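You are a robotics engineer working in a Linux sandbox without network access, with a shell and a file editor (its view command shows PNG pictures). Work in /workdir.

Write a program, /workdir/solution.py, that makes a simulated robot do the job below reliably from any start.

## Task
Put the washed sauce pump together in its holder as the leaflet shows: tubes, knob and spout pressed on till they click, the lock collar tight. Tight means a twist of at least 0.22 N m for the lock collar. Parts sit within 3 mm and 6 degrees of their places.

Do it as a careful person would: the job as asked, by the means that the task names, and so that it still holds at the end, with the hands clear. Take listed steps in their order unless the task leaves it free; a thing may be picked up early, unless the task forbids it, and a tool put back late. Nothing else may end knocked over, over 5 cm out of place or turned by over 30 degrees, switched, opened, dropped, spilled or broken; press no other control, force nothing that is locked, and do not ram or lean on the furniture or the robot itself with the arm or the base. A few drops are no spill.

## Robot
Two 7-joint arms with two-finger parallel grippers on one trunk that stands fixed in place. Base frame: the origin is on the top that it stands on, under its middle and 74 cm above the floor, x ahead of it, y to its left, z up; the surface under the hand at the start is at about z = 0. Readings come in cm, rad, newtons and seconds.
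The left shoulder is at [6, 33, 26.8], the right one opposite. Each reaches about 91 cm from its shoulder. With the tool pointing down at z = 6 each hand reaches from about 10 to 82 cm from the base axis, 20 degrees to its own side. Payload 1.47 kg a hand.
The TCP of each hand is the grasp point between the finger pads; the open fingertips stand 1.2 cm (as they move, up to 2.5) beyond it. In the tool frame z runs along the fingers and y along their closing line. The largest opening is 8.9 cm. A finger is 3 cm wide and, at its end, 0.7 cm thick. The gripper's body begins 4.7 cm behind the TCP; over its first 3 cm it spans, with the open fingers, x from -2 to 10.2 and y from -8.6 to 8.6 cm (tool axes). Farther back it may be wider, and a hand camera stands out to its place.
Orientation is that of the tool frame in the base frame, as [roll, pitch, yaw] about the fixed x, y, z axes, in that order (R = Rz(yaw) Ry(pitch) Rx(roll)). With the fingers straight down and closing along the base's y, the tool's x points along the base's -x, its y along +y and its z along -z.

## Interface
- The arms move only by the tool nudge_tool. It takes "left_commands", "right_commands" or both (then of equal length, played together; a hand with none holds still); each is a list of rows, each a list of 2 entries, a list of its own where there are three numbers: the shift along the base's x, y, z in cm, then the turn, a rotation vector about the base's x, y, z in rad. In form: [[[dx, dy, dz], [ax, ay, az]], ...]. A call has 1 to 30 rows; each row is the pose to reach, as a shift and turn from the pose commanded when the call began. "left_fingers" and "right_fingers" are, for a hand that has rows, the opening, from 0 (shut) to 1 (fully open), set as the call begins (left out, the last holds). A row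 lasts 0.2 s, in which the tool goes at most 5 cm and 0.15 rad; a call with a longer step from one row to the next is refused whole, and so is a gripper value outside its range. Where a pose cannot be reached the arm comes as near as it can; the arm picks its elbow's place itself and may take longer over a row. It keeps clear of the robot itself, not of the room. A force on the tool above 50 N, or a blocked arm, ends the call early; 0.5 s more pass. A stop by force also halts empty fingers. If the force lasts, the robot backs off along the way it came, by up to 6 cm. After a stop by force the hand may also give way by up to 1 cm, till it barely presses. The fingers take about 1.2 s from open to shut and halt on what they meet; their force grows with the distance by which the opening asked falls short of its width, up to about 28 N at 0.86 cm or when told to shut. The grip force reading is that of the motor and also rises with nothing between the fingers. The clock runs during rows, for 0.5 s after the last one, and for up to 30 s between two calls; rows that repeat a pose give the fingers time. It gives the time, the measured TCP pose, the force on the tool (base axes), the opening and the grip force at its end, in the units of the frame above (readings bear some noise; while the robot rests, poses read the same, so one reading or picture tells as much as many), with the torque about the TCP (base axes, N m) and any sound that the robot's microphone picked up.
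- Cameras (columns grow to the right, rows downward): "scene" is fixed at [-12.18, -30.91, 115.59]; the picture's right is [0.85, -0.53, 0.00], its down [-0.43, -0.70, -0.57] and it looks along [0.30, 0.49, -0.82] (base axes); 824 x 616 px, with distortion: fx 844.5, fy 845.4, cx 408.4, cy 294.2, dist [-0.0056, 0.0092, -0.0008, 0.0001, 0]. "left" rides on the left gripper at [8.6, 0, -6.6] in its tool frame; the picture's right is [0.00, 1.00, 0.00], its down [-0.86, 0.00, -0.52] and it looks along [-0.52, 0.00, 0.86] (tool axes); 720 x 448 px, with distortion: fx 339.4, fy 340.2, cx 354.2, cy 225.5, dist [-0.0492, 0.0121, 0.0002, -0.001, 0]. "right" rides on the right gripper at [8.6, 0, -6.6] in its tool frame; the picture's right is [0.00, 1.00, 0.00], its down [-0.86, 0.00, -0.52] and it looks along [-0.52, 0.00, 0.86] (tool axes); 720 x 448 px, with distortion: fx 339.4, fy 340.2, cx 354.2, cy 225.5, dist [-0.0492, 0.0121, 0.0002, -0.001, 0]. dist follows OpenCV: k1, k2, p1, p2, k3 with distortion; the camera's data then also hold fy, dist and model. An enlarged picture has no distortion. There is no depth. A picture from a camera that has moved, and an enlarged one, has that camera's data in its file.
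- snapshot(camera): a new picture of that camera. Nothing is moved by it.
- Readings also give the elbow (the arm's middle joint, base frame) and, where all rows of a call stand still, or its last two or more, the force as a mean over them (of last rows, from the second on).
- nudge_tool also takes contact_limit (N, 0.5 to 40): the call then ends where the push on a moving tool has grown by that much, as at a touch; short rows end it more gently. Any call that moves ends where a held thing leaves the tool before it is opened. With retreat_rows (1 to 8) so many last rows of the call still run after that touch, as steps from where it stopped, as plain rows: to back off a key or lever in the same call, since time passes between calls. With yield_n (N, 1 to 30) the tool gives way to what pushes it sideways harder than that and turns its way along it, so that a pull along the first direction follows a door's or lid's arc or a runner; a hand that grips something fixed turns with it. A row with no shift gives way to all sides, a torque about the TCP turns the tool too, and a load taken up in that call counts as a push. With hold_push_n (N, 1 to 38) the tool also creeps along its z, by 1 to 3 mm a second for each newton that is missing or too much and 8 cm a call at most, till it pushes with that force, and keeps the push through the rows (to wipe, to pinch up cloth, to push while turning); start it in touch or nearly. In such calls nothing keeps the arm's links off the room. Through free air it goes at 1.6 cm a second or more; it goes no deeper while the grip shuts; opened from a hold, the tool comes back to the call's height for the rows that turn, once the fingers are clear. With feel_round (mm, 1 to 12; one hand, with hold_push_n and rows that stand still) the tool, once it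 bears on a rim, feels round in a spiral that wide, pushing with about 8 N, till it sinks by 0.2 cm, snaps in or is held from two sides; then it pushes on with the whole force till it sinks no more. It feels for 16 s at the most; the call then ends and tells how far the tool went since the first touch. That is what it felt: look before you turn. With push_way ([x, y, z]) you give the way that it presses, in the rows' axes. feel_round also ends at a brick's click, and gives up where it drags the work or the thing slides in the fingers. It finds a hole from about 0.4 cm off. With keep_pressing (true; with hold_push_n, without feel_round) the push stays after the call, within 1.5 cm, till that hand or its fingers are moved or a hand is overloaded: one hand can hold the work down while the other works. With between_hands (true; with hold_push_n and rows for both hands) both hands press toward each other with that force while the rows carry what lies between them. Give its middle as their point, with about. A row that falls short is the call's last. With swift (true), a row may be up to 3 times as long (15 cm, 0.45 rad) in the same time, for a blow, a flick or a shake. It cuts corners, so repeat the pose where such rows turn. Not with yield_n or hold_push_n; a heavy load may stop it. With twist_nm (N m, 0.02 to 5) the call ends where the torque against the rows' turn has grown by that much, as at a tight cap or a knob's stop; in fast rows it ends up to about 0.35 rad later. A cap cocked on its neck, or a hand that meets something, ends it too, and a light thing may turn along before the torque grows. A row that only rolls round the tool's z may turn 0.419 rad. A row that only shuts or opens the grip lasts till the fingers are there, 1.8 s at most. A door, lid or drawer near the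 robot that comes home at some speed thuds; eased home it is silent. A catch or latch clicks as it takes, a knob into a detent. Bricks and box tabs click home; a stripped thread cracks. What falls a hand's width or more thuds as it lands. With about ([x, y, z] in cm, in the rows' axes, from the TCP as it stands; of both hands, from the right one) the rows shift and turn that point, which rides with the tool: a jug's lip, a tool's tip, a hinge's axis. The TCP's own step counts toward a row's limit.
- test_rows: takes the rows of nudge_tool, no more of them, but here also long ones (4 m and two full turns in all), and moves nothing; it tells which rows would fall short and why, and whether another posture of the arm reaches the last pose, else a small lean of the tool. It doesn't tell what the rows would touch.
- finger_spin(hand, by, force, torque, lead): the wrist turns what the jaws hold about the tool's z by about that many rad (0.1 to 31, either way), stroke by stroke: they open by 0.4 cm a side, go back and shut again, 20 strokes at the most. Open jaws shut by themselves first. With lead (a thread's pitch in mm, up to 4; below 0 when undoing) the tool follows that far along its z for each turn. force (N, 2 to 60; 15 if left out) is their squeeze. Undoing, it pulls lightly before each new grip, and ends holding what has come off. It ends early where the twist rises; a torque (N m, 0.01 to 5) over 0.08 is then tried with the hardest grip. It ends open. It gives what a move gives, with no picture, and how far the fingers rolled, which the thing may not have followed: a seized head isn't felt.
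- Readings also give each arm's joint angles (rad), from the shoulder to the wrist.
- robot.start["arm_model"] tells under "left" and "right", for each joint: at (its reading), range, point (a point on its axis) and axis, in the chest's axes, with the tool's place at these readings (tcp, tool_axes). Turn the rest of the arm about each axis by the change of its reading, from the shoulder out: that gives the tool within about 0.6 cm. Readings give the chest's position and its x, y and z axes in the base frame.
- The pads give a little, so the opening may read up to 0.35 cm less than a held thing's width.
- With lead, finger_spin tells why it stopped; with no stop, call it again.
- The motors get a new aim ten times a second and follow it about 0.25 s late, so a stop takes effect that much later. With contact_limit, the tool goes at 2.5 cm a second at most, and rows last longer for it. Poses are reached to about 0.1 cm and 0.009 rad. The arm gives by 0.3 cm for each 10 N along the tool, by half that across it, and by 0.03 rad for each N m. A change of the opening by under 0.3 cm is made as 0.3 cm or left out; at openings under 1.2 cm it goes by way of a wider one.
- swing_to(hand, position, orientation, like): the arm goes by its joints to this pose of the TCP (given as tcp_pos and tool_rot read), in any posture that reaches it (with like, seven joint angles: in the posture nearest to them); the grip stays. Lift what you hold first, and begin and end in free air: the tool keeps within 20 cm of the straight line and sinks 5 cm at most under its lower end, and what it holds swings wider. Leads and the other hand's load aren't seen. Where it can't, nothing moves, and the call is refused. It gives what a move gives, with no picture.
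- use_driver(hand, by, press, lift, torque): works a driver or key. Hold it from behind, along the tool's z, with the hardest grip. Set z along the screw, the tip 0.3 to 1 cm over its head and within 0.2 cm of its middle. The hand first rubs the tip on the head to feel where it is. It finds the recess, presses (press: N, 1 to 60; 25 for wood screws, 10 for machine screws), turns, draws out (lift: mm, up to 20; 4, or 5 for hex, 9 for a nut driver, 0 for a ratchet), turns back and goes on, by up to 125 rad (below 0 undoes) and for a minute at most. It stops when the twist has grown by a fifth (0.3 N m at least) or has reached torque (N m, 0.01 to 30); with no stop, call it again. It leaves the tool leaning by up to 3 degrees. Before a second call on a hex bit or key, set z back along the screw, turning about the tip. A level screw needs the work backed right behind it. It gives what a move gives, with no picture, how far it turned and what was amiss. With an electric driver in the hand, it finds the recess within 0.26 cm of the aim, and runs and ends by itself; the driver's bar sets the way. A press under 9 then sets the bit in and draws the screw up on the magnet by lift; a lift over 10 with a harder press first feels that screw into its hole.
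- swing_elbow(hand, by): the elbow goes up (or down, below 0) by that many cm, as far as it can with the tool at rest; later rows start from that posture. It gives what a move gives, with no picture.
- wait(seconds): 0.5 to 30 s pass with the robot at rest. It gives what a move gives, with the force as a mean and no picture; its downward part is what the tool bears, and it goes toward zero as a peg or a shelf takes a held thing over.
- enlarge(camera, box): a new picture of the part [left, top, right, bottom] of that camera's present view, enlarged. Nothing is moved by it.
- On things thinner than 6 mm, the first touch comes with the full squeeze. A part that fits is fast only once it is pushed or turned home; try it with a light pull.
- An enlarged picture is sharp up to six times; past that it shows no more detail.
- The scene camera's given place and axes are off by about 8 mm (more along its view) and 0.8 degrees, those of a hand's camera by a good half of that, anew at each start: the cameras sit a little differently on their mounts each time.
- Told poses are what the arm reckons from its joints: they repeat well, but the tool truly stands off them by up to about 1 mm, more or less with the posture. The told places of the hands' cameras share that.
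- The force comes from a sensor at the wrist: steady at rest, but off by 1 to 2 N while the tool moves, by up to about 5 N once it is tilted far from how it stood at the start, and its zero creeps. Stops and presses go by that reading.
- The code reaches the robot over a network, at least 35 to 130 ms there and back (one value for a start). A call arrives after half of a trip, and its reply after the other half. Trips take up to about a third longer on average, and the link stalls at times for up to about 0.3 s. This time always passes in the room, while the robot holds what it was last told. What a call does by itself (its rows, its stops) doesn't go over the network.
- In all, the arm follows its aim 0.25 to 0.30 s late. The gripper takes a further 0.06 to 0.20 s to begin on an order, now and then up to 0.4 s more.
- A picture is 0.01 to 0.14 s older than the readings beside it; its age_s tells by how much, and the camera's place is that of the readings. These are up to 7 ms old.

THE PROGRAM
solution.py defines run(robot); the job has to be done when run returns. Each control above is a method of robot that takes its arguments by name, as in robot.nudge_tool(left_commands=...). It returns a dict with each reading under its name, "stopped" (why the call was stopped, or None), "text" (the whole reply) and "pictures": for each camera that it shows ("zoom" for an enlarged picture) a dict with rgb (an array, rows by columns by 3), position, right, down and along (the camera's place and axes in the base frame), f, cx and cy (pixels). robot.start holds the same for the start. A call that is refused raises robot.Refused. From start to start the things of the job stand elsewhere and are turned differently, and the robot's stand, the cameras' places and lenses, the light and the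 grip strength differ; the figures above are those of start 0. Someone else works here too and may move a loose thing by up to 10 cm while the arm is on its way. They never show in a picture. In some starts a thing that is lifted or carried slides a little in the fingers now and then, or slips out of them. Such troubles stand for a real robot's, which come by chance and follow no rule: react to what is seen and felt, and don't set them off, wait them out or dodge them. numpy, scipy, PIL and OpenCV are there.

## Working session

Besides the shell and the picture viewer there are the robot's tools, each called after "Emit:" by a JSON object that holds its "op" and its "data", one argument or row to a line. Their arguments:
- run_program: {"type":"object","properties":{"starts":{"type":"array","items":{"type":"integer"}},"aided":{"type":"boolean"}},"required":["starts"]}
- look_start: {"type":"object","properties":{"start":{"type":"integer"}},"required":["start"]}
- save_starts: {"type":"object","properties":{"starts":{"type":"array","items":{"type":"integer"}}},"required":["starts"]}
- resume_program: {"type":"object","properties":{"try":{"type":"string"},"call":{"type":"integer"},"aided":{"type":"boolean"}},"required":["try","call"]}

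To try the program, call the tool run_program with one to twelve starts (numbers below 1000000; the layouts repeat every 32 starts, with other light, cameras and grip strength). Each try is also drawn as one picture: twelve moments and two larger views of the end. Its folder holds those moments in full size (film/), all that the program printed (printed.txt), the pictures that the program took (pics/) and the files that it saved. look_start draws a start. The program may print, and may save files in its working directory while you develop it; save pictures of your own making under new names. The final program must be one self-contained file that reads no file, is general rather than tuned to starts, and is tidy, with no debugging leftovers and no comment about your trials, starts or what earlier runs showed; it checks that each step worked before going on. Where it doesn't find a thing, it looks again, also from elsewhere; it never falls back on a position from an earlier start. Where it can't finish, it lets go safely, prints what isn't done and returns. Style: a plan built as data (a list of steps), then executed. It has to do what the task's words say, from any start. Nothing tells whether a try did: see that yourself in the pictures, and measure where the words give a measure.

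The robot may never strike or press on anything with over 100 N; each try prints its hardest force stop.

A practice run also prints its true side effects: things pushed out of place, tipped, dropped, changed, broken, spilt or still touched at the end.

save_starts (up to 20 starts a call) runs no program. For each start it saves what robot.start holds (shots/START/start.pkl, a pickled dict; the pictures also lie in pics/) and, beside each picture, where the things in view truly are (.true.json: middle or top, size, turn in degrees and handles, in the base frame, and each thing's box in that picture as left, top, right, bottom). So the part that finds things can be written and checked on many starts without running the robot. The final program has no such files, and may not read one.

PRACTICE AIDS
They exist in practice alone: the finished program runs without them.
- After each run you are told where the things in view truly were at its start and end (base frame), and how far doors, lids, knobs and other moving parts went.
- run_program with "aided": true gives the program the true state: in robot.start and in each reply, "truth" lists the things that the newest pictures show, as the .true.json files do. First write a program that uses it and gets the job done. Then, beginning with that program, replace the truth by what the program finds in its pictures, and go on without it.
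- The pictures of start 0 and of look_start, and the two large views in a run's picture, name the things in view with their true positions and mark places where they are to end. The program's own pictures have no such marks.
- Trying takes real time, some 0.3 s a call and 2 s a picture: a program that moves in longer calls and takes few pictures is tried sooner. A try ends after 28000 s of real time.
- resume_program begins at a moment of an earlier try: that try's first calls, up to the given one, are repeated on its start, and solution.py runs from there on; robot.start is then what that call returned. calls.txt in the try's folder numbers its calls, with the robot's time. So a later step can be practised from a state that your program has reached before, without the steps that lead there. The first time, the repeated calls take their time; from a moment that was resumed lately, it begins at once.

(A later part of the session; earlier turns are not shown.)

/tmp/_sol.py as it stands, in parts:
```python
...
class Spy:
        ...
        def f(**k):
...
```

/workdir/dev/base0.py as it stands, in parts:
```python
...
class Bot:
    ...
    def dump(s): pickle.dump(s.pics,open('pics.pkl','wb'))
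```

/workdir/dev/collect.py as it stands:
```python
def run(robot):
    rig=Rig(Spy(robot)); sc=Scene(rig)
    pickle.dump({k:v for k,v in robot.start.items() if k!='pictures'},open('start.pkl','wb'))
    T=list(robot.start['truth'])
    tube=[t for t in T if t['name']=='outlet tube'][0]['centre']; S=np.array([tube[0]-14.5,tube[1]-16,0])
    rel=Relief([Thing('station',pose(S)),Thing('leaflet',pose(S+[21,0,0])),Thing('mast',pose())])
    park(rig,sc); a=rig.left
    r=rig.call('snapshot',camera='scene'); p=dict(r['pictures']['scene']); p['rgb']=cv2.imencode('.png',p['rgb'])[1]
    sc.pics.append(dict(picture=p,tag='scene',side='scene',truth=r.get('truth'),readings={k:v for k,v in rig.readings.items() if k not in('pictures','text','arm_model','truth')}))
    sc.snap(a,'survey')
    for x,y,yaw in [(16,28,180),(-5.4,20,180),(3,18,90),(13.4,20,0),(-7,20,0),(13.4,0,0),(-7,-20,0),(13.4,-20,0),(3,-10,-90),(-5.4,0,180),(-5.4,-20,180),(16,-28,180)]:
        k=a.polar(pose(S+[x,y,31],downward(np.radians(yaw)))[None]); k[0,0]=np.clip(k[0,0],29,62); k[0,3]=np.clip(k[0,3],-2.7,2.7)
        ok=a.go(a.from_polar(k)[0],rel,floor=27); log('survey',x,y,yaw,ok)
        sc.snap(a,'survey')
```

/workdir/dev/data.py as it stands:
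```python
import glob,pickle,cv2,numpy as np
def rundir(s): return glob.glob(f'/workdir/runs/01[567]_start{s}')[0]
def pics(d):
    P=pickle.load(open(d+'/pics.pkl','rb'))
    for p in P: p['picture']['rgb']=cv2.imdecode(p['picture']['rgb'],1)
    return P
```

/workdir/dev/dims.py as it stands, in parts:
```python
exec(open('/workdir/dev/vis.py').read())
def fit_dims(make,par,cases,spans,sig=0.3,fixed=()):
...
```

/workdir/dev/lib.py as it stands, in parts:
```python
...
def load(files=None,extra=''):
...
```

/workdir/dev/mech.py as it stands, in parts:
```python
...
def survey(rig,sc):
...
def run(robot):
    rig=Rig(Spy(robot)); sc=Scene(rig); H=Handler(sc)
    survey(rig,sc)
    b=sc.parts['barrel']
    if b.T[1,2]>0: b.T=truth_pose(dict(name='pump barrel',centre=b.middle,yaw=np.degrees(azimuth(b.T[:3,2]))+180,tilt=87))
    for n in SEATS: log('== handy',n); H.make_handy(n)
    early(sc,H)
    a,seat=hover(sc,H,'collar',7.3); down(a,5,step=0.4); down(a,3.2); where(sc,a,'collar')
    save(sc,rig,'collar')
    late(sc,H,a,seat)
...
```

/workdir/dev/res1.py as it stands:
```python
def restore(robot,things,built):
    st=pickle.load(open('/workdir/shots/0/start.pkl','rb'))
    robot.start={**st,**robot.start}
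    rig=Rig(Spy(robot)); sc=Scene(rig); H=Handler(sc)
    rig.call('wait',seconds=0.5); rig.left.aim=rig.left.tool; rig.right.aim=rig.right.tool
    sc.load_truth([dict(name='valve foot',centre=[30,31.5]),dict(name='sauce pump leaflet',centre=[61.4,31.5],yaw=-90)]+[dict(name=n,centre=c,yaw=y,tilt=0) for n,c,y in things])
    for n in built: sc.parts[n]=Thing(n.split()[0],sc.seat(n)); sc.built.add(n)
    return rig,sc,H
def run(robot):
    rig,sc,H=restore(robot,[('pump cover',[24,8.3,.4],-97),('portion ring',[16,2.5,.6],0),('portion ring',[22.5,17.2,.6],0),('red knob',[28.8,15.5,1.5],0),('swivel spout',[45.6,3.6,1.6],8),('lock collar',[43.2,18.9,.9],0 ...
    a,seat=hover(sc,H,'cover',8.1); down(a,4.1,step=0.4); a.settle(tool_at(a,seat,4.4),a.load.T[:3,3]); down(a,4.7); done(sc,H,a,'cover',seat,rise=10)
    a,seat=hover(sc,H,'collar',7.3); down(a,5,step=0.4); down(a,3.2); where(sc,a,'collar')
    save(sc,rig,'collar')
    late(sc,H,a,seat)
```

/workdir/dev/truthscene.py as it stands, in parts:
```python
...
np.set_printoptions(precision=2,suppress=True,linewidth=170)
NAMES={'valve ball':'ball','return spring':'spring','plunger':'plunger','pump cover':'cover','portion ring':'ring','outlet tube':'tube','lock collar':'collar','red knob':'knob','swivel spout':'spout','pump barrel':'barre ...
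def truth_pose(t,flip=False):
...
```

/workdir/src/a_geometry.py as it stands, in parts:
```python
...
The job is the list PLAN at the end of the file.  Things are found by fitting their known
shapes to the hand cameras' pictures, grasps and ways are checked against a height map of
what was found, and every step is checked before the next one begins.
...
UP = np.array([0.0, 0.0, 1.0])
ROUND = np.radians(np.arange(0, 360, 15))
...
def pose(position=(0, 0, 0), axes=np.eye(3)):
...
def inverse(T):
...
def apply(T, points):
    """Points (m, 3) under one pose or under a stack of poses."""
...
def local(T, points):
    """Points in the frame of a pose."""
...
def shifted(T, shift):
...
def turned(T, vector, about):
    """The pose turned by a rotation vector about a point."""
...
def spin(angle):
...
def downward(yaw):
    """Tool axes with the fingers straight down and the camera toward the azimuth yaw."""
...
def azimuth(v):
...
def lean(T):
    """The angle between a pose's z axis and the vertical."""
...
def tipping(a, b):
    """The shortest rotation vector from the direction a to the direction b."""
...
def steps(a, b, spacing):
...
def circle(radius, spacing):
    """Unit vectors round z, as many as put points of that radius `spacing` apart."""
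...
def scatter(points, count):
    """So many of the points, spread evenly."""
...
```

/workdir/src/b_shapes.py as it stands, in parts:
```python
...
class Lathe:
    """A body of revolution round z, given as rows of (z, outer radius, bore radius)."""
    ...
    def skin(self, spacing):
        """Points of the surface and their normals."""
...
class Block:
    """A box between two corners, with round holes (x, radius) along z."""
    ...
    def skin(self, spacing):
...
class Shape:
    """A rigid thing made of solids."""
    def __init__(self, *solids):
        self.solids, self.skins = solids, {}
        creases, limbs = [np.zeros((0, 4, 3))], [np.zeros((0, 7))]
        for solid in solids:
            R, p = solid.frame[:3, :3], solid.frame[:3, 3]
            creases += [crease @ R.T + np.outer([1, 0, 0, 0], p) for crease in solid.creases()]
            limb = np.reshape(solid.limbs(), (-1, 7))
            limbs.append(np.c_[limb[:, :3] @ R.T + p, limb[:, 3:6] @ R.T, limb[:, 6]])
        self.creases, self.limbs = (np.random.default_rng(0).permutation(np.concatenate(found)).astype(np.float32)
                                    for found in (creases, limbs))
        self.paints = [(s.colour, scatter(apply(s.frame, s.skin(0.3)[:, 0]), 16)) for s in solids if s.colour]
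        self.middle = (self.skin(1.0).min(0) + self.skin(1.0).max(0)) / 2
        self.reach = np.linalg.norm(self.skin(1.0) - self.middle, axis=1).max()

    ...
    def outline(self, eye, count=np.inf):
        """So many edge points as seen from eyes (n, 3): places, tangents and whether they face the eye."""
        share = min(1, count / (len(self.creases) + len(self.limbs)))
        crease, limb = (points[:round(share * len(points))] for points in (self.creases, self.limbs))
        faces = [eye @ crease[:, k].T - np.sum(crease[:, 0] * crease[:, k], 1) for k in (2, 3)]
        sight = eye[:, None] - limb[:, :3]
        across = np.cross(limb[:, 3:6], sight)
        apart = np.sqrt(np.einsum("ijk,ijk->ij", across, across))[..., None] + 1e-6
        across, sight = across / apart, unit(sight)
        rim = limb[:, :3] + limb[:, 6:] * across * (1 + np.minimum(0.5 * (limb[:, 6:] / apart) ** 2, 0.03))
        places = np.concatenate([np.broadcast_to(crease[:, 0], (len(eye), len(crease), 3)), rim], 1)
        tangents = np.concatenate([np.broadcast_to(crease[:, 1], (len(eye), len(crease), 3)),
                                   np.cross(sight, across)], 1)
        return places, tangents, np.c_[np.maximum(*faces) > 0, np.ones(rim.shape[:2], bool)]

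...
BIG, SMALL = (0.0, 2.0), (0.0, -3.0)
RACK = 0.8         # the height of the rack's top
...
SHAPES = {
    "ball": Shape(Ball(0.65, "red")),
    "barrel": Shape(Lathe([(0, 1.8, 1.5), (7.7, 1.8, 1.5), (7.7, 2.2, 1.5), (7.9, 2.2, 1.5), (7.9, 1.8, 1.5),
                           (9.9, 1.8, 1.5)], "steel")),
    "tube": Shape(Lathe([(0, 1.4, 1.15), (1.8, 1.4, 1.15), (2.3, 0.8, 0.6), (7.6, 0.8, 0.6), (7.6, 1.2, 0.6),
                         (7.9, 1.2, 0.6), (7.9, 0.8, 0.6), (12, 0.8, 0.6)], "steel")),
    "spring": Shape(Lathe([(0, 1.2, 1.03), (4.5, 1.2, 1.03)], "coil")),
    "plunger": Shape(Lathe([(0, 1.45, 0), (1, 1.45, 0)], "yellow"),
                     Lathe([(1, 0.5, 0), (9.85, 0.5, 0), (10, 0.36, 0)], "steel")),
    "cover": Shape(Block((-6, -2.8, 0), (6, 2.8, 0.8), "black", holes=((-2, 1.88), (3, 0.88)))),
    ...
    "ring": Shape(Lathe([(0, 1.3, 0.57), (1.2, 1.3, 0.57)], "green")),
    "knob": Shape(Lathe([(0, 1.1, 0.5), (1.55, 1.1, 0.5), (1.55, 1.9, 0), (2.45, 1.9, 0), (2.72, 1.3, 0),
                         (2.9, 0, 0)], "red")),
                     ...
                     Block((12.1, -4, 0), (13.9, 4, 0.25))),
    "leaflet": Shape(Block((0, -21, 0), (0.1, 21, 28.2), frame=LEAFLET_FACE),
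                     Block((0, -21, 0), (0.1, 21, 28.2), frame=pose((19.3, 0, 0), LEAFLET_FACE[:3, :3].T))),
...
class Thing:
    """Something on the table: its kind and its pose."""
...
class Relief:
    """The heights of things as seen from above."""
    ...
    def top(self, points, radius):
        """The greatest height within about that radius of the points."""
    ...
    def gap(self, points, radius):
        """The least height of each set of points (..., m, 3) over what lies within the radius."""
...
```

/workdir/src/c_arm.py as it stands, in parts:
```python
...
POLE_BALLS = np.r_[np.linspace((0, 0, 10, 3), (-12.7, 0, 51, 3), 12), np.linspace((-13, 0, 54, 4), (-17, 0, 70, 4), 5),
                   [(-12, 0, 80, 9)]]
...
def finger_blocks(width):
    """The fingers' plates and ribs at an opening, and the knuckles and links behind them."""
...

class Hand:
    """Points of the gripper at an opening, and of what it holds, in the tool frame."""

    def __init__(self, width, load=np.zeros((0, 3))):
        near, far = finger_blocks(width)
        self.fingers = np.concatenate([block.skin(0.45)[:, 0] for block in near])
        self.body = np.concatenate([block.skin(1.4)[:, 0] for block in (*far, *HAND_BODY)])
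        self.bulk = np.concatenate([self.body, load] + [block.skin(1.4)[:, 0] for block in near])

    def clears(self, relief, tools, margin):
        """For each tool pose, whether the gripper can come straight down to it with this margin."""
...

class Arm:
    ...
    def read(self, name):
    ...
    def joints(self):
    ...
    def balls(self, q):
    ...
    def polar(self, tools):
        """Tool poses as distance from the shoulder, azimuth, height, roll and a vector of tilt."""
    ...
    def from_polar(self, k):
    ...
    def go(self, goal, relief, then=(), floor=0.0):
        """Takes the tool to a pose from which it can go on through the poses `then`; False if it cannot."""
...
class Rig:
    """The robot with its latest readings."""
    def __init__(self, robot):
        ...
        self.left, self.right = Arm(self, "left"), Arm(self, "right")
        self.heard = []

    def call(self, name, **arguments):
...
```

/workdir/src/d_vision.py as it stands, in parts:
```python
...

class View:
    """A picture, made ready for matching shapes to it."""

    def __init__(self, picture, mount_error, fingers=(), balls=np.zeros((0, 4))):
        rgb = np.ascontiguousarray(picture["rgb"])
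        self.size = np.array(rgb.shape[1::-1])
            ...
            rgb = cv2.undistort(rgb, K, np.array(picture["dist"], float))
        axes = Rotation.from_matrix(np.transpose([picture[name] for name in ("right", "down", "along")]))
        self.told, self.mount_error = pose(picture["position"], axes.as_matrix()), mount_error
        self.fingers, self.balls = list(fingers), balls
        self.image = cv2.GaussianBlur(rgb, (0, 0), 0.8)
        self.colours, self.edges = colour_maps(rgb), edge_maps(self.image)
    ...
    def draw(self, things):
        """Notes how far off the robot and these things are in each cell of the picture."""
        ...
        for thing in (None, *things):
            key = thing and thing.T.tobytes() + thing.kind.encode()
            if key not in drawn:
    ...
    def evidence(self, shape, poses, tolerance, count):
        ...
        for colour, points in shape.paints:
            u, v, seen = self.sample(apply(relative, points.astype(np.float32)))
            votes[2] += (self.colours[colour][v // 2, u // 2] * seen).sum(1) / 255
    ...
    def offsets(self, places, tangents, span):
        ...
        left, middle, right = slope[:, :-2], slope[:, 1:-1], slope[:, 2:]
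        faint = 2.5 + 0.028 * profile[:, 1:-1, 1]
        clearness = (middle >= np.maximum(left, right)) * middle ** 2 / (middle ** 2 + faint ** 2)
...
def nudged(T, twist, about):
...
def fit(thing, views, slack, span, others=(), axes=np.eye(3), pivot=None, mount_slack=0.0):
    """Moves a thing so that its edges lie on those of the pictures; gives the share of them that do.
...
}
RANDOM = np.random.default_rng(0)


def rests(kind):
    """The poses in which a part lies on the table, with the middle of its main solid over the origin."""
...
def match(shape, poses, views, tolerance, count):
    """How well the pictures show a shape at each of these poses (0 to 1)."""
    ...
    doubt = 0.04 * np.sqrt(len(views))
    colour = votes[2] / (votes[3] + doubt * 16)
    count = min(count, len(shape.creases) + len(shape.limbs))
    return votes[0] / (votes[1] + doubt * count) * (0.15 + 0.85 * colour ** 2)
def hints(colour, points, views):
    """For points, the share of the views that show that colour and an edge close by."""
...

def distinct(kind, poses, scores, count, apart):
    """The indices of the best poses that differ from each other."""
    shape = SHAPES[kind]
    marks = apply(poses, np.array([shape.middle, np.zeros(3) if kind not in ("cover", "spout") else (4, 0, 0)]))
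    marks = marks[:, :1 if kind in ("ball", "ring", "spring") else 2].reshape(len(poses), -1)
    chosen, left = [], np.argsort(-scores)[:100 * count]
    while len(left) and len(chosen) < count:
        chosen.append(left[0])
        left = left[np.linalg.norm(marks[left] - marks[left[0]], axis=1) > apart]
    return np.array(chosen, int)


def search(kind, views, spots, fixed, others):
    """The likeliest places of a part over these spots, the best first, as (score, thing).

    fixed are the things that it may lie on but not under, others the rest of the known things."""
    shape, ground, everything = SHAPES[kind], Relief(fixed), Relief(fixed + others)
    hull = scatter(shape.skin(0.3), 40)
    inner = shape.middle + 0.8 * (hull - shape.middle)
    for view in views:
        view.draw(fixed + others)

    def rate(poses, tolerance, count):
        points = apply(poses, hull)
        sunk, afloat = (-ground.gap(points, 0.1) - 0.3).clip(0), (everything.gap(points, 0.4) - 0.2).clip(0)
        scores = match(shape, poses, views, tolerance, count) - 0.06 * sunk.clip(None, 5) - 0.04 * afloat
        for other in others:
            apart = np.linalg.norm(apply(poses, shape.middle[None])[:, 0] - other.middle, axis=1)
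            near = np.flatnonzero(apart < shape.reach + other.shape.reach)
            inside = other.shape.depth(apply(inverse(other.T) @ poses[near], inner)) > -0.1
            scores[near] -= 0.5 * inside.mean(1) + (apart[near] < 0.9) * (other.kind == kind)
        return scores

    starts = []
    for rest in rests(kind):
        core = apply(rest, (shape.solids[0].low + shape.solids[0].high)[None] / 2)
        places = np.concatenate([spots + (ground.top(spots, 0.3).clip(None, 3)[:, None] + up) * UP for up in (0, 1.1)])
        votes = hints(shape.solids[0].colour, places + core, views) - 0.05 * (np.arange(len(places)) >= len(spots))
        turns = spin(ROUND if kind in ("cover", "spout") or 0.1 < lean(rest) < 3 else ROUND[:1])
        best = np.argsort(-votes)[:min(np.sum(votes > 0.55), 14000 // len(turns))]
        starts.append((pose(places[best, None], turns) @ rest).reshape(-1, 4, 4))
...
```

```bash
cd /workdir; python - <<'E'
s=open('src/b_shapes.py').read()
s=s.replace('''    "plunger": Shape(Lathe([(0, 1.45, 0), (1, 1.45, 0)], "yellow"),
                     Lathe([(1, 0.5, 0), (9.85, 0.5, 0), (10, 0.36, 0)], "steel")),''','''    "plunger": Shape(Lathe([(0, 1.0, 0), (0.2, 1.45, 0), (1.2, 1.45, 0)], "yellow"),
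                     Lathe([(1.2, 0.5, 0), (9.85, 0.5, 0), (10, 0.36, 0)], "steel")),''')
s=s.replace("(1.8, 1.4, 1.15), (2.3, 0.8, 0.6)","(2.0, 1.4, 1.15), (2.5, 0.8, 0.6)")
s=s.replace("(1.55, 1.1, 0.5), (1.55, 1.9, 0), (2.45, 1.9, 0), (2.72, 1.3, 0)","(1.6, 1.1, 0.5), (1.6, 1.9, 0), (2.5, 1.9, 0), (2.74, 1.3, 0)")
s=s.replace('''    "leaflet": Shape(''','''    "plates": Shape(Block((-4.04, -7.05, 0), (4.04, 7.05, 0.2), "blue"), Block((-7.5, 12.5, 0), (17.5, 27.5, 0.66), "blue")),
    "neighbour": Shape(Block((-9, -52, 0), (19, -40, 3.2))),
    "base": Shape(Lathe([(0, 6.3, 0), (1.2, 6.3, 0), (1.2, 4.7, 0), (14, 4.7, 0)])),
    "leaflet": Shape(''')
s=s.replace('''        self.paints = [(s.colour, scatter(apply(s.frame, s.skin(0.3)[:, 0]), 16)) for s in solids if s.colour]
''','''        self.paints = [(s.colour, RANDOM.choice(apply(s.frame, s.skin(0.3)[:, 0]), 18).astype(np.float32))
                       for s in solids if s.colour]
''').replace("np.random.default_rng(0).permutation","RANDOM.permutation")
open('src/b_shapes.py','w').write(s)
s=open('src/a_geometry.py').read()
s=s.replace("ROUND = ","RANDOM = np.random.default_rng(0)\nROUND = ")
open('src/a_geometry.py','w').write(s)
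s=open('src/d_vision.py').read()
s=s.replace("RANDOM = np.random.default_rng(0)\n","").replace("apply(relative, points.astype(np.float32))","apply(relative, points)")
s=s.replace("faint = 2.5 + 0.028 * profile[:, 1:-1, 1]","faint = (2.5 + 0.028 * profile[:, 1:-1, 1]) * max(1, 0.5 + 2.5 * span)")
s=s.replace("    colour = votes[2] / (votes[3] + doubt * 16)\n","    colour = votes[2] / (votes[3] + doubt * 16) if shape.paints else 1\n")
s=s[:s.index("def distinct(")]
s+='''def distinct(kind, poses, scores, count, apart):
    """The best poses that differ from each other."""
    ends = {"ball": [], "ring": [], "spring": [], "cover": [(4, 0, 0)], "spout": [(4, 0, 0), (0, 0, 0)]}
    marks = apply(poses, np.array([SHAPES[kind].middle, *ends.get(kind, [(0, 0, 0)])])).reshape(len(poses), -1)
    chosen, left = [], np.argsort(-scores)[:100 * count]
    while len(left) and len(chosen) < count:
        chosen.append(left[0])
        left = left[np.linalg.norm(marks[left] - marks[left[0]], axis=1) > apart]
    return poses[chosen]


def climb(kind, poses, rate, spread, freedom=np.ones(6)):
    """The few best poses that random steps, ever smaller, lead to from the best of these."""
    shape = SHAPES[kind]
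    poses = distinct(kind, poses, rate(poses, 0.8 * spread, 36), 70, 2 * spread)
    freedom = freedom / np.repeat([1, max(0.8 * shape.reach, 2.5)], 3)
    for keep in (50, 36, 24, 16, 10, 7, 5, 4):
        twists = RANDOM.normal(size=(len(poses), 36, 6)) * RANDOM.uniform(0.2, 1.2, (len(poses), 36, 1))
        twists[:, 0] = 0
        tries = nudged(poses[:, None], spread * freedom * twists, apply(poses, shape.middle[None]))
        scores = rate(tries.reshape(-1, 4, 4), 0.7 * spread, 110).reshape(len(poses), -1)
        poses = distinct(kind, tries[np.arange(len(poses)), scores.argmax(1)], scores.max(1), keep, 0.8)
        spread *= 0.78
    return poses


def place_fixture(kind, views, middles, yaws, spread):
    """The likeliest pose of a thing that stands flat on the table, from these first guesses."""
    def rate(poses, tolerance, count):
        return match(SHAPES[kind], poses, views, tolerance, 2 * count)

    guesses = pose(middles[:, None], spin(yaws)).reshape(-1, 4, 4) @ pose(-SHAPES[kind].middle * [1, 1, 0])
    poses = climb(kind, guesses, rate, spread, np.array([1, 1, 0, 0, 0, 1]))
    return Thing(kind, poses[0]), rate(poses[:1], 0.3 * spread, 200)[0]


def first_guesses(kind, views, region, reliefs):
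    """Poses of a part, lying in each of its ways, wherever in the region the pictures hint at it."""
    shape, guesses = SHAPES[kind], []
    core = (shape.solids[0].low + shape.solids[0].high) / 2
    spots = region(np.clip(0.2 * shape.reach, 0.45, 1.0))
    tops = [relief.top(spots, 0.8).clip(None, 3)[:, None] for relief in reliefs]
    places = np.r_[spots + tops[0] * UP, (spots + tops[1] * UP)[(tops[1] > tops[0] + 0.3)[:, 0]]]
    for rest in rests(kind):
        likely = places[hints(shape.solids[0].colour, places + apply(rest, core[None]), views) > 0.5]
        turns = spin(ROUND if kind in ("cover", "spout") or 0.1 < lean(rest) < 3 else ROUND[:1])
        level = (pose(likely[:, None], turns) @ rest).reshape(-1, 4, 4)
        leaning = level[RANDOM.integers(len(level), size=min(8 * len(level), 6000))] if len(level) else level
        twists = RANDOM.normal((0, 0, 0.3, 0, 0, 0), (0.3, 0.3, 0.4, 0.35, 0.35, 0.1), (len(leaning), 6))
        guesses += [level, nudged(leaning, twists, apply(leaning, core[None])[:, 0])]
    return np.concatenate(guesses)


def search(kind, views, region, fixed, others):
    """The likeliest place of a part in a region, and a score for it (0 to 1).

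    fixed are the things that it may lie on but not under, others the rest of the known things."""
    shape, ground, everything = SHAPES[kind], Relief(fixed), Relief(fixed + others)
    hull = scatter(shape.skin(0.3), 40)
    inner = shape.middle + 0.8 * (hull - shape.middle)
    for view in views:
        view.draw(fixed + others)

    def rate(poses, tolerance, count):
        scores = match(shape, poses, views, tolerance, count)
        best = np.argsort(-scores)[:6000]
        points, middles = apply(poses[best], hull), apply(poses[best], shape.middle[None])[:, 0]
        sunk, afloat = -ground.gap(points, 0.1) - 0.2 - tolerance, everything.gap(points, 0.4) - 0.2
        faults = 0.06 * sunk.clip(0, 5) + 0.04 * afloat.clip(0)
        for other in others:
            apart = np.linalg.norm(middles - other.middle, axis=1)
            near = np.flatnonzero(apart < shape.reach + other.shape.reach)
            inside = other.shape.depth(local(other.T, apply(poses[best[near]], inner))) > -0.1
            faults[near] += 0.5 * inside.mean(1) + (apart[near] < 0.9) * (other.kind == kind)
        rated = np.full(len(poses), -9.0)
        rated[best] = scores[best] - faults
        return rated

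    guesses = first_guesses(kind, views, region, (ground, everything))
    if not len(guesses):
        return None, 0
    poses = climb(kind, guesses, rate, np.clip(0.15 * shape.reach, 0.45, 0.75))
    scores = rate(poses, 0.07, 300)
    things = [Thing(kind, T) for T in poses[scores >= scores.max() - 0.12]]
    qualities = np.array([refine(thing, views, everything, fixed + others) for thing in things])
    scores = (rate(np.array([thing.T for thing in things]), 0.06, 400) + qualities) / 2
    return things[scores.argmax()], scores.max()


def refine(thing, views, relief, others, span=0.2):
    """Fits a lying part to the pictures: flat on the table or the rack if it fits so as well as in any other way."""
    free, turn = Thing(thing.kind, thing.T), 0.25 / max(thing.shape.reach, 2.5)
    best = fit(free, views, [span, span, 0.2, turn, turn, turn], span, others)
    if thing.kind == "ball":
        free.T = pose(free.middle - free.shape.middle)
    thing.T, ways = free.T, rests(thing.kind)
    up = free.T[2, :3]
    if thing.kind in ("cover", "spout"):
        ups = ways[:, 2, :3]
    else:
        ups = ways[:, 2, :3] @ spin(azimuth(-up)).T
    nearest = ups[np.argmax(ups @ up)]
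    level = turned(free.T, tipping(free.T[:3, :3] @ nearest, UP), free.middle)
    lowest = apply(level, thing.shape.skin(0.3))[:, 2].min()
    floor = min((0, RACK), key=lambda z: abs(z - lowest))
    if abs(lowest - floor) < 0.45 and nearest @ up > 0.98:
        flat = Thing(thing.kind, shifted(level, (floor - lowest) * UP))
        quality = fit(flat, views, [span, span, 0, 0, 0, turn], span, others)
        if quality > best - 0.05 and abs(relief.gap(flat.points(0.3), 0.1)) < 0.9:
            thing.T, best = flat.T, quality
    return best
'''
open('src/d_vision.py','w').write(s)
E
cat > src/e_scene.py <<'E'


# ---------------------------------------------------------------- what stands where

# Where each part's lower end lies in the finished pump, in the foot's frame.
SEATS = {"ball 1": (*BIG, 2.65), "ball 2": (*SMALL, 2.65), "barrel": (*BIG, 2.6), "tube": (*SMALL, 2.6),
         "spring": (*BIG, 4.1), "plunger": (*BIG, 8.6), "cover": (0, 0, 10.5), "collar": (*BIG, 11.4),
         "ring 1": (*BIG, 13.1), "ring 2": (*BIG, 14.3), "knob": (*BIG, 17.45), "spout": (*SMALL, 13.25)}
# The order in which parts are looked for, and the least score at which each counts as found.
WANTED = {"cover": 0.42, "knob": 0.4, "spout": 0.42, "plunger": 0.36, "barrel": 0.42, "tube": 0.42,
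          "ring 1": 0.3, "ring 2": 0.3, "ball 1": 0.35, "ball 2": 0.35, "collar": 0.45, "spring": 0.45}
# Where the hand stops to look over the table: x, y and yaw (degrees) in the station's frame.
SURVEY = ((16, 28, 180), (-5.4, 20, 180), (-5.4, 0, 180), (-5.4, -20, 180), (16, -28, 180), (3, -10, -90),
          (13.4, -20, 0), (-7, -20, 0), (13.4, 0, 0), (-7, 20, 0), (13.4, 20, 0), (3, 18, 90))
SURVEY_HEIGHT = 31.0
TABLE = ((-36, -39.5), (34, 38.5))          # the corners of this job's part of the table
LEAFLET_RANGE = ((25, -18), (36, 8))        # where the leaflet's middle may stand
TUBE_PEG = (14.5, 16, RACK)
MOUNT_SLACK = (0.4, 0.4, 0.8, 0.01, 0.01, 0.01)


def kind_of(name):
    return name.split()[0]


def grid(low, high, spacing):
    return np.stack(np.meshgrid(*(steps(a, b, spacing) for a, b in zip(low, high)), 0.0), -1).reshape(-1, 3)


class Scene:
    """What is known of the things on the table, and the looking that keeps it so."""

    def __init__(self, rig):
        self.rig, self.arm = rig, rig.left
        self.mount = inverse(self.arm.tool) @ camera_pose(rig.readings["pictures"]["left"])
        self.mount_error = np.eye(4)
        self.station = self.foot = None
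        self.leaflets = []
        self.parts, self.built, self.last_seen = {}, set(), {}

    # -- things

    def fixtures(self):
        return [self.station, self.foot, Thing("neighbour", self.station.T), Thing("mast", pose()), *self.leaflets]

    def things(self, without=None):
        return self.fixtures() + [part for part in self.parts.values() if part is not without]

    def loose(self):
        return [name for name in self.parts if name not in self.built]

    def seat(self, name):
        return self.foot.T @ pose(SEATS[name], spin(-np.pi / 2))

    def finished_pump(self):
        return [Thing(kind_of(name), self.seat(name)) for name in SEATS]

    def lying_on(self, part):
        """The names of the loose parts that lie over this one."""
        own, found = Relief([part]), []
        for name in self.loose():
            other = self.parts[name]
            if other is not part and np.linalg.norm(other.middle - part.middle) < other.shape.reach + part.shape.reach:
                points = other.points(0.3)
                heights = own.top(points, 0.1)
                if np.sum(heights > 0) > 3 and np.mean((points[:, 2] - heights)[heights > 0]) > 0:
                    found.append(name)
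        return found

    def lose(self, name):
        self.last_seen[name] = self.parts.pop(name).middle

    # -- pictures

    def view(self, picture, own=True):
        """A picture of the working hand's camera, or of another, with the robot as it stands."""
        arms = [np.c_[arm.balls(arm.joints[None])[0], arm.radii][(arm.link < 6) | (arm is not self.arm) | (not own)]
                for arm in (self.rig.left, self.rig.right)]
        view = View(picture, self.mount_error if own else np.eye(4), np.concatenate(arms + [POLE_BALLS]))
        if own:
            view.tool = view.told @ inverse(self.mount)
            view.fingers = [Thing(finger_shape(round(self.arm.width, 1)), view.tool)]
        return view

    def picture(self, *things, margin=1.2):
        """A new picture of the hand's camera, enlarged round the given points if there are any."""
        self.rig.call("wait", seconds=0.5)
        lens = self.rig.first_pictures["left"]
        if things:
            points = local(self.arm.tool @ self.mount @ self.mount_error, np.concatenate(things))
            depth, size = points[:, 2:].clip(3), np.array(lens["rgb"].shape[1::-1]) - 1
            pixels = lens["f"] * points[:, :2] / depth + (lens["cx"], lens["cy"])
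            low = (pixels - lens["f"] * margin / depth).min(0).clip(0, size)
            high = (pixels + lens["f"] * margin / depth).max(0).clip(0, size)
            half = size / 2 * max(((high - low) / size).max(), 0.25)
            middle = ((low + high) / 2).clip(half, size - half)
            if half[0] < 0.45 * size[0]:
                box = np.r_[middle - half, middle + half].round().astype(int).tolist()
                return self.view(self.rig.call("enlarge", camera="left", box=box)["pictures"]["zoom"])
        return self.view(self.rig.call("snapshot", camera="left")["pictures"]["left"])

    def tour(self, stops):
        """Pictures from those of the survey's stops that the hand can reach."""
        arm, relief, views = self.arm, Relief(self.things()), []
        for x, y, yaw in stops:
            k = arm.polar(self.station.T @ pose((x, y, SURVEY_HEIGHT), downward(np.radians(yaw)))[None])
            k[:, [0, 3]] = k[:, [0, 3]].clip([29, -2.7], [62, 2.7])
            if arm.go(arm.from_polar(k)[0], relief, floor=SURVEY_HEIGHT - 4):
                views.append(self.picture())
        return views

    # -- finding the fixtures

    def place_station(self, views, middles, yaws):
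        for view in views:
            view.draw([])
        plates, score = place_fixture("plates", views, middles, yaws, 1.6)
        self.station, self.foot = Thing("station", plates.T), Thing("foot", plates.T)
        return score

    def find_station(self):
        """Finds the blue holder and rack roughly, in pictures taken from where the robot stands."""
        pictures = [self.rig.call("snapshot", camera=name)["pictures"][name] for name in ("scene", "left", "right")]
        score = self.place_station([self.view(picture, own=False) for picture in pictures],
                                   grid((10, -40), (60, 70), 2.0), ROUND)
        (x0, y0), (x1, y1) = LEAFLET_RANGE
        self.leaflets = [Thing("leaflet", self.station.T @ pose((x - SHAPES["leaflet"].middle[0], y, 0)))
                         for x in (x0 + 3, x1 - 3) for y in (y0, y1)]
        return score > 0.12

    def calibrate(self, views):
        """Fits the station, the error of the camera's mount and the leaflet to the pictures of a survey."""
        first = Thing("plates", self.station.T)
        self.place_station(views, first.middle * [1, 1, 0] + grid((-4, -4), (4, 4), 1.0),
                           azimuth(first.T[:3, 0]) + steps(-0.15, 0.15, 0.05))
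        fits = []
        for depth in (0, 1.2, -1.2):
            self.mount_error[:] = pose((0, 0, depth))
            plates = Thing("plates", self.station.T)
            for span in (2.0, 0.6):
                quality = fit(plates, views, [1, 1, 0, 0, 0, 0.05], span, mount_slack=MOUNT_SLACK)
            fits.append((quality, plates.T, self.mount_error.copy()))
            if quality > 0.7:
                break
        quality, self.station.T, self.mount_error[:] = max(fits, key=lambda found: found[0])
        self.foot.T = self.station.T
        for view in views:
            view.draw([self.station])
        leaflet, score = place_fixture("leaflet", views, apply(self.station.T, grid(*LEAFLET_RANGE, 0.8)),
                                       azimuth(self.station.T[:3, 0]) + steps(-0.16, 0.16, 0.03), 0.7)
        if score > 0.2:
            self.leaflets = [leaflet]
        return quality > 0.5

    # -- finding the parts

    def spots(self, spacing, around=None, radius=np.inf):
        """Points of the table where a part may lie."""
        spots = apply(self.station.T, grid(*TABLE, spacing))
        near = np.linalg.norm((spots - (0 if around is None else around))[:, :2], axis=1) < radius
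        return spots[near & (spots[:, 0] > -7) & (Relief(self.fixtures() + self.bases()).top(spots, 0.1) < 5)]

    def bases(self):
        return [Thing("base", pose(arm.shoulder * [1, 1, 0])) for arm in (self.rig.left, self.rig.right)]

    def shown(self, part, views, others):
        """How well the pictures show a part where it is taken to be (0 to 1), and how much of it is in sight."""
        sight = sum(len(view.outline(part, others)[0]) for view in views) / part.shape.edge_count
        for view in views:
            view.draw(others)
        quality = fit(Thing(part.kind, part.T), views, np.zeros(6), 0.05, others)
        return (quality + match(part.shape, part.T[None], views, 0.06, 400)[0]) / 2, sight

    def find(self, names, views, around=None, radius=np.inf):
        """Looks for these parts in the pictures."""
        for name in sorted(names, key=list(WANTED).index):
            fixed = self.fixtures() + self.bases() + [self.parts[built] for built in self.built if built != "cover"]
            others = [part for part in self.parts.values() if part not in fixed]
            part, score = search(kind_of(name), views, lambda spacing: self.spots(spacing, around, radius), fixed, others)
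            self.note("find", name, part, score)
            if score > WANTED[name]:
                self.parts[name] = part

    def take_stock(self, views):
        """Looks for the tube on its peg and for all the parts in the pictures of a survey."""
        tube = Thing("tube", self.station.T @ pose(TUBE_PEG))
        if fit(tube, views, [0.2, 0.2, 0, 0.02, 0.02, 0], 0.2, self.fixtures()) > 0.45:
            self.parts["tube"] = tube
        self.find([name for name in WANTED if name not in self.parts], views)

    def note(self, *what):
        pass
E
python - <<'E'
s=open('/workdir/src/d_vision.py').read()
s=s.replace('''class View:
    """A picture, made ready for matching shapes to it."""

    def __init__(self, picture, mount_error, fingers=(), balls=np.zeros((0, 4))):
''','''def camera_pose(picture):
    axes = Rotation.from_matrix(np.transpose([picture[name] for name in ("right", "down", "along")]))
    return pose(picture["position"], axes.as_matrix())


class View:
    """A picture, made ready for matching shapes to it; balls (x, y, z, radius) stand for the robot."""

    def __init__(self, picture, mount_error, balls):
''')
s=s.replace('''        axes = Rotation.from_matrix(np.transpose([picture[name] for name in ("right", "down", "along")]))
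        self.told, self.mount_error = pose(picture["position"], axes.as_matrix()), mount_error
        self.fingers, self.balls = list(fingers), balls
''','''        self.told, self.mount_error = camera_pose(picture), mount_error
        self.balls, self.fingers, self.tool = balls, [], None
''')
s=s.replace("count = min(count, len(shape.creases) + len(shape.limbs))","count = min(count, shape.edge_count)")
s=s.replace("key = thing and thing.T.tobytes() + thing.kind.encode()","key = thing and (thing.kind, thing.T.tobytes(), self.mount_error.tobytes())")
open('/workdir/src/d_vision.py','w').write(s)
s=open('/workdir/src/b_shapes.py').read()
s=s.replace("        self.paints = [","        self.edge_count = len(self.creases) + len(self.limbs)\n        self.paints = [").replace("count / (len(self.creases) + len(self.limbs))","count / self.edge_count")
open('/workdir/src/b_shapes.py','w').write(s)
s=open('/workdir/src/c_arm.py').read()
s=s.replace('''class Hand:''','''def finger_shape(width):
    """The name of the fingers' shape at an opening."""
    name = f"fingers {width}"
    if name not in SHAPES:
        SHAPES[name] = Shape(*sum(finger_blocks(width), []))
    return name


class Hand:''')
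s=s.replace("        self.heard = []\n","        self.first_pictures, self.heard = robot.start[\"pictures\"], []\n")
open('/workdir/src/c_arm.py','w').write(s)
E
cat > dev/vis.py <<'E'
import sys,time,copy,json; sys.path.insert(0,'/workdir/dev')
from data import *; from montage import montage; import lib
S=lib.load(); globals().update({k:v for k,v in vars(S).items() if not k.startswith('__')})
np.set_printoptions(precision=2,suppress=True,linewidth=170)
NAMES={'valve ball':'ball','return spring':'spring','plunger':'plunger','pump cover':'cover','portion ring':'ring','outlet tube':'tube','lock collar':'collar','red knob':'knob','swivel spout':'spout','pump barrel':'barrel','valve foot':'foot','sauce pump leaflet':'leaflet'}
def readpic(f):
    p=json.load(open(f[:-4]+'.json')); p=dict(p.get('camera',p)) if isinstance(p.get('camera'),dict) else p; p['rgb']=cv2.imread(f)[...,::-1].copy(); return p
class FakeRobot:
    def __init__(s,d):
        s.start=pickle.load(open(d+'/start.pkl','rb'))
        if 'pictures' not in s.start: s.start['pictures']={n:readpic(f'{d}/pics/000_{n}.png') for n in('scene','left','right')}
    def snapshot(s,camera): return dict(pictures={camera:s.start['pictures'][camera]})
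def overlay(v,things,others=(),scale=1,box=None):
    im=cv2.resize(v.image[...,::-1].copy(),None,fx=scale,fy=scale,interpolation=cv2.INTER_CUBIC)
    for t in things:
        pl=apply(t.T,v.outline(t,[o for o in (*things,*others) if o is not t])[0]); u,w,_=v.pixels(local(v.camera,pl))
        for a,b in zip(u,w): cv2.circle(im,(int(((a+.5)*scale-.5)*16),int(((b+.5)*scale-.5)*16)),14,(255,0,255),-1,cv2.LINE_AA,4)
    return im if box is None else im[box[1]*scale:box[3]*scale,box[0]*scale:box[2]*scale]
def truths(P):
    out=[]
    for p in P:
        for t in p['truth'] or []:
            if t['name'] in NAMES and not any(o['name']==t['name'] and np.linalg.norm(np.subtract(o['centre'],t['centre']))<0.5 for o in out): out.append(t)
    return out
E
cat > dev/findtest.py <<'E'
exec(open('/workdir/dev/vis.py').read())
def test(s):
    d=rundir(s); P=pics(d); R=FakeRobot(d); rig=Rig(R); sc=Scene(rig); t0=time.time()
    T=truths(P+[dict(truth=R.start['truth'])]); F=np.array([*[t for t in T if t['name']=='valve foot'][0]['centre'][:2],0]); out=[]
    ok=sc.find_station(); e=sc.station.T[:3,3]-F; out.append(f"st {'' if ok else '**NO**'}{np.linalg.norm(e):.1f} {np.degrees(azimuth(sc.station.T[:3,0])):.0f}")
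    V=[]
    for p in P[2:]: rig.readings.update(p['readings']); V.append(sc.view(p['picture']))
    ok=sc.calibrate(V); off=sc.station.T[:3,3]-F; out.append(f"cal {'' if ok else '**NO**'}{np.linalg.norm(off):.2f}")
    L=[t for t in T if 'leaflet' in t['name']][0]; e=(sc.leaflets[0].middle-L['centre'])[:2]; dy=np.degrees(azimuth(sc.leaflets[0].T[:3,0]))-L['yaw']-90
    if len(sc.leaflets)>1 or np.abs(e).max()>0.5 or abs(dy)>1.5: out.append(f'**leaf {len(sc.leaflets)} {e} {dy:.1f}**')
    def note(_,name,th,score):
        k=kind_of(name); c=[t for t in T if NAMES[t['name']]==k]
        if th is None: out.append(f'**{k} NONE**'); return
        t=min(c,key=lambda t:np.linalg.norm(t['centre']-th.middle)); e=th.middle-t['centre']-off; tl=np.degrees(lean(th.T))
        dt=0 if k=='ball' else min(abs(tl-t['tilt']),abs(180-tl-t['tilt']) if k in('spring','ring','cover') else 999)
        bad=np.linalg.norm(e)>0.25 or dt>4 or score<WANTED[name]
        out.append(f"{k[:2]} {100*score:.0f}"+(f" **{e} tilt {tl:.0f}/{t['tilt']}**" if bad else ''))
    sc.note=note; t1=time.time(); sc.take_stock(V)
    print(s,f'{t1-t0:.0f}+{time.time()-t1:.0f}s','|'.join(out),flush=True)
    pickle.dump(dict(parts={n:(p.kind,p.T) for n,p in sc.parts.items()},station=sc.station.T,leaflet=sc.leaflets[0].T),open(f'/workdir/dev/found/{s}.pkl','wb'))
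    return sc,V
if __name__=='__main__':
    for s in sys.argv[1:]: sc,V=test(int(s))
E
mkdir -p dev/found; cat > dev/findall.sh <<'E'
export OMP_NUM_THREADS=1 OPENBLAS_NUM_THREADS=1; cd /workdir
(python dev/findtest.py $(seq 128 143) > /tmp/a.txt 2>&1 & python dev/findtest.py $(seq 144 159) > /tmp/b.txt 2>&1; wait); cat /tmp/a.txt /tmp/b.txt
E
cat runs/015_start131/pics/000_left.json; OMP_NUM_THREADS=1 python dev/findtest.py 131
```

```text
{"position": [27.83, 50.65, 38.97], "right": [0.0038, 1.0, 0.0013], "down": [0.8556, -0.004, 0.5177], "along": [0.5176, -0.0008, -0.8556], "f": 339.4, "cx": 354.2, "cy": 225.5, "fy": 340.2, "dist": [-0.0492, 0.0121, 0.0002, -0.001, 0], "model": "radial", "age_s": 0.044}131 5+29s st 1.5 1|cal 0.10|**leaf 1 [ 0.49 -0.53] 0.1**|co 75|kn 78|sp 63|pl 65|ba 64|ri 76|ri 74|ba 82|ba 77|co 74|sp 65
```

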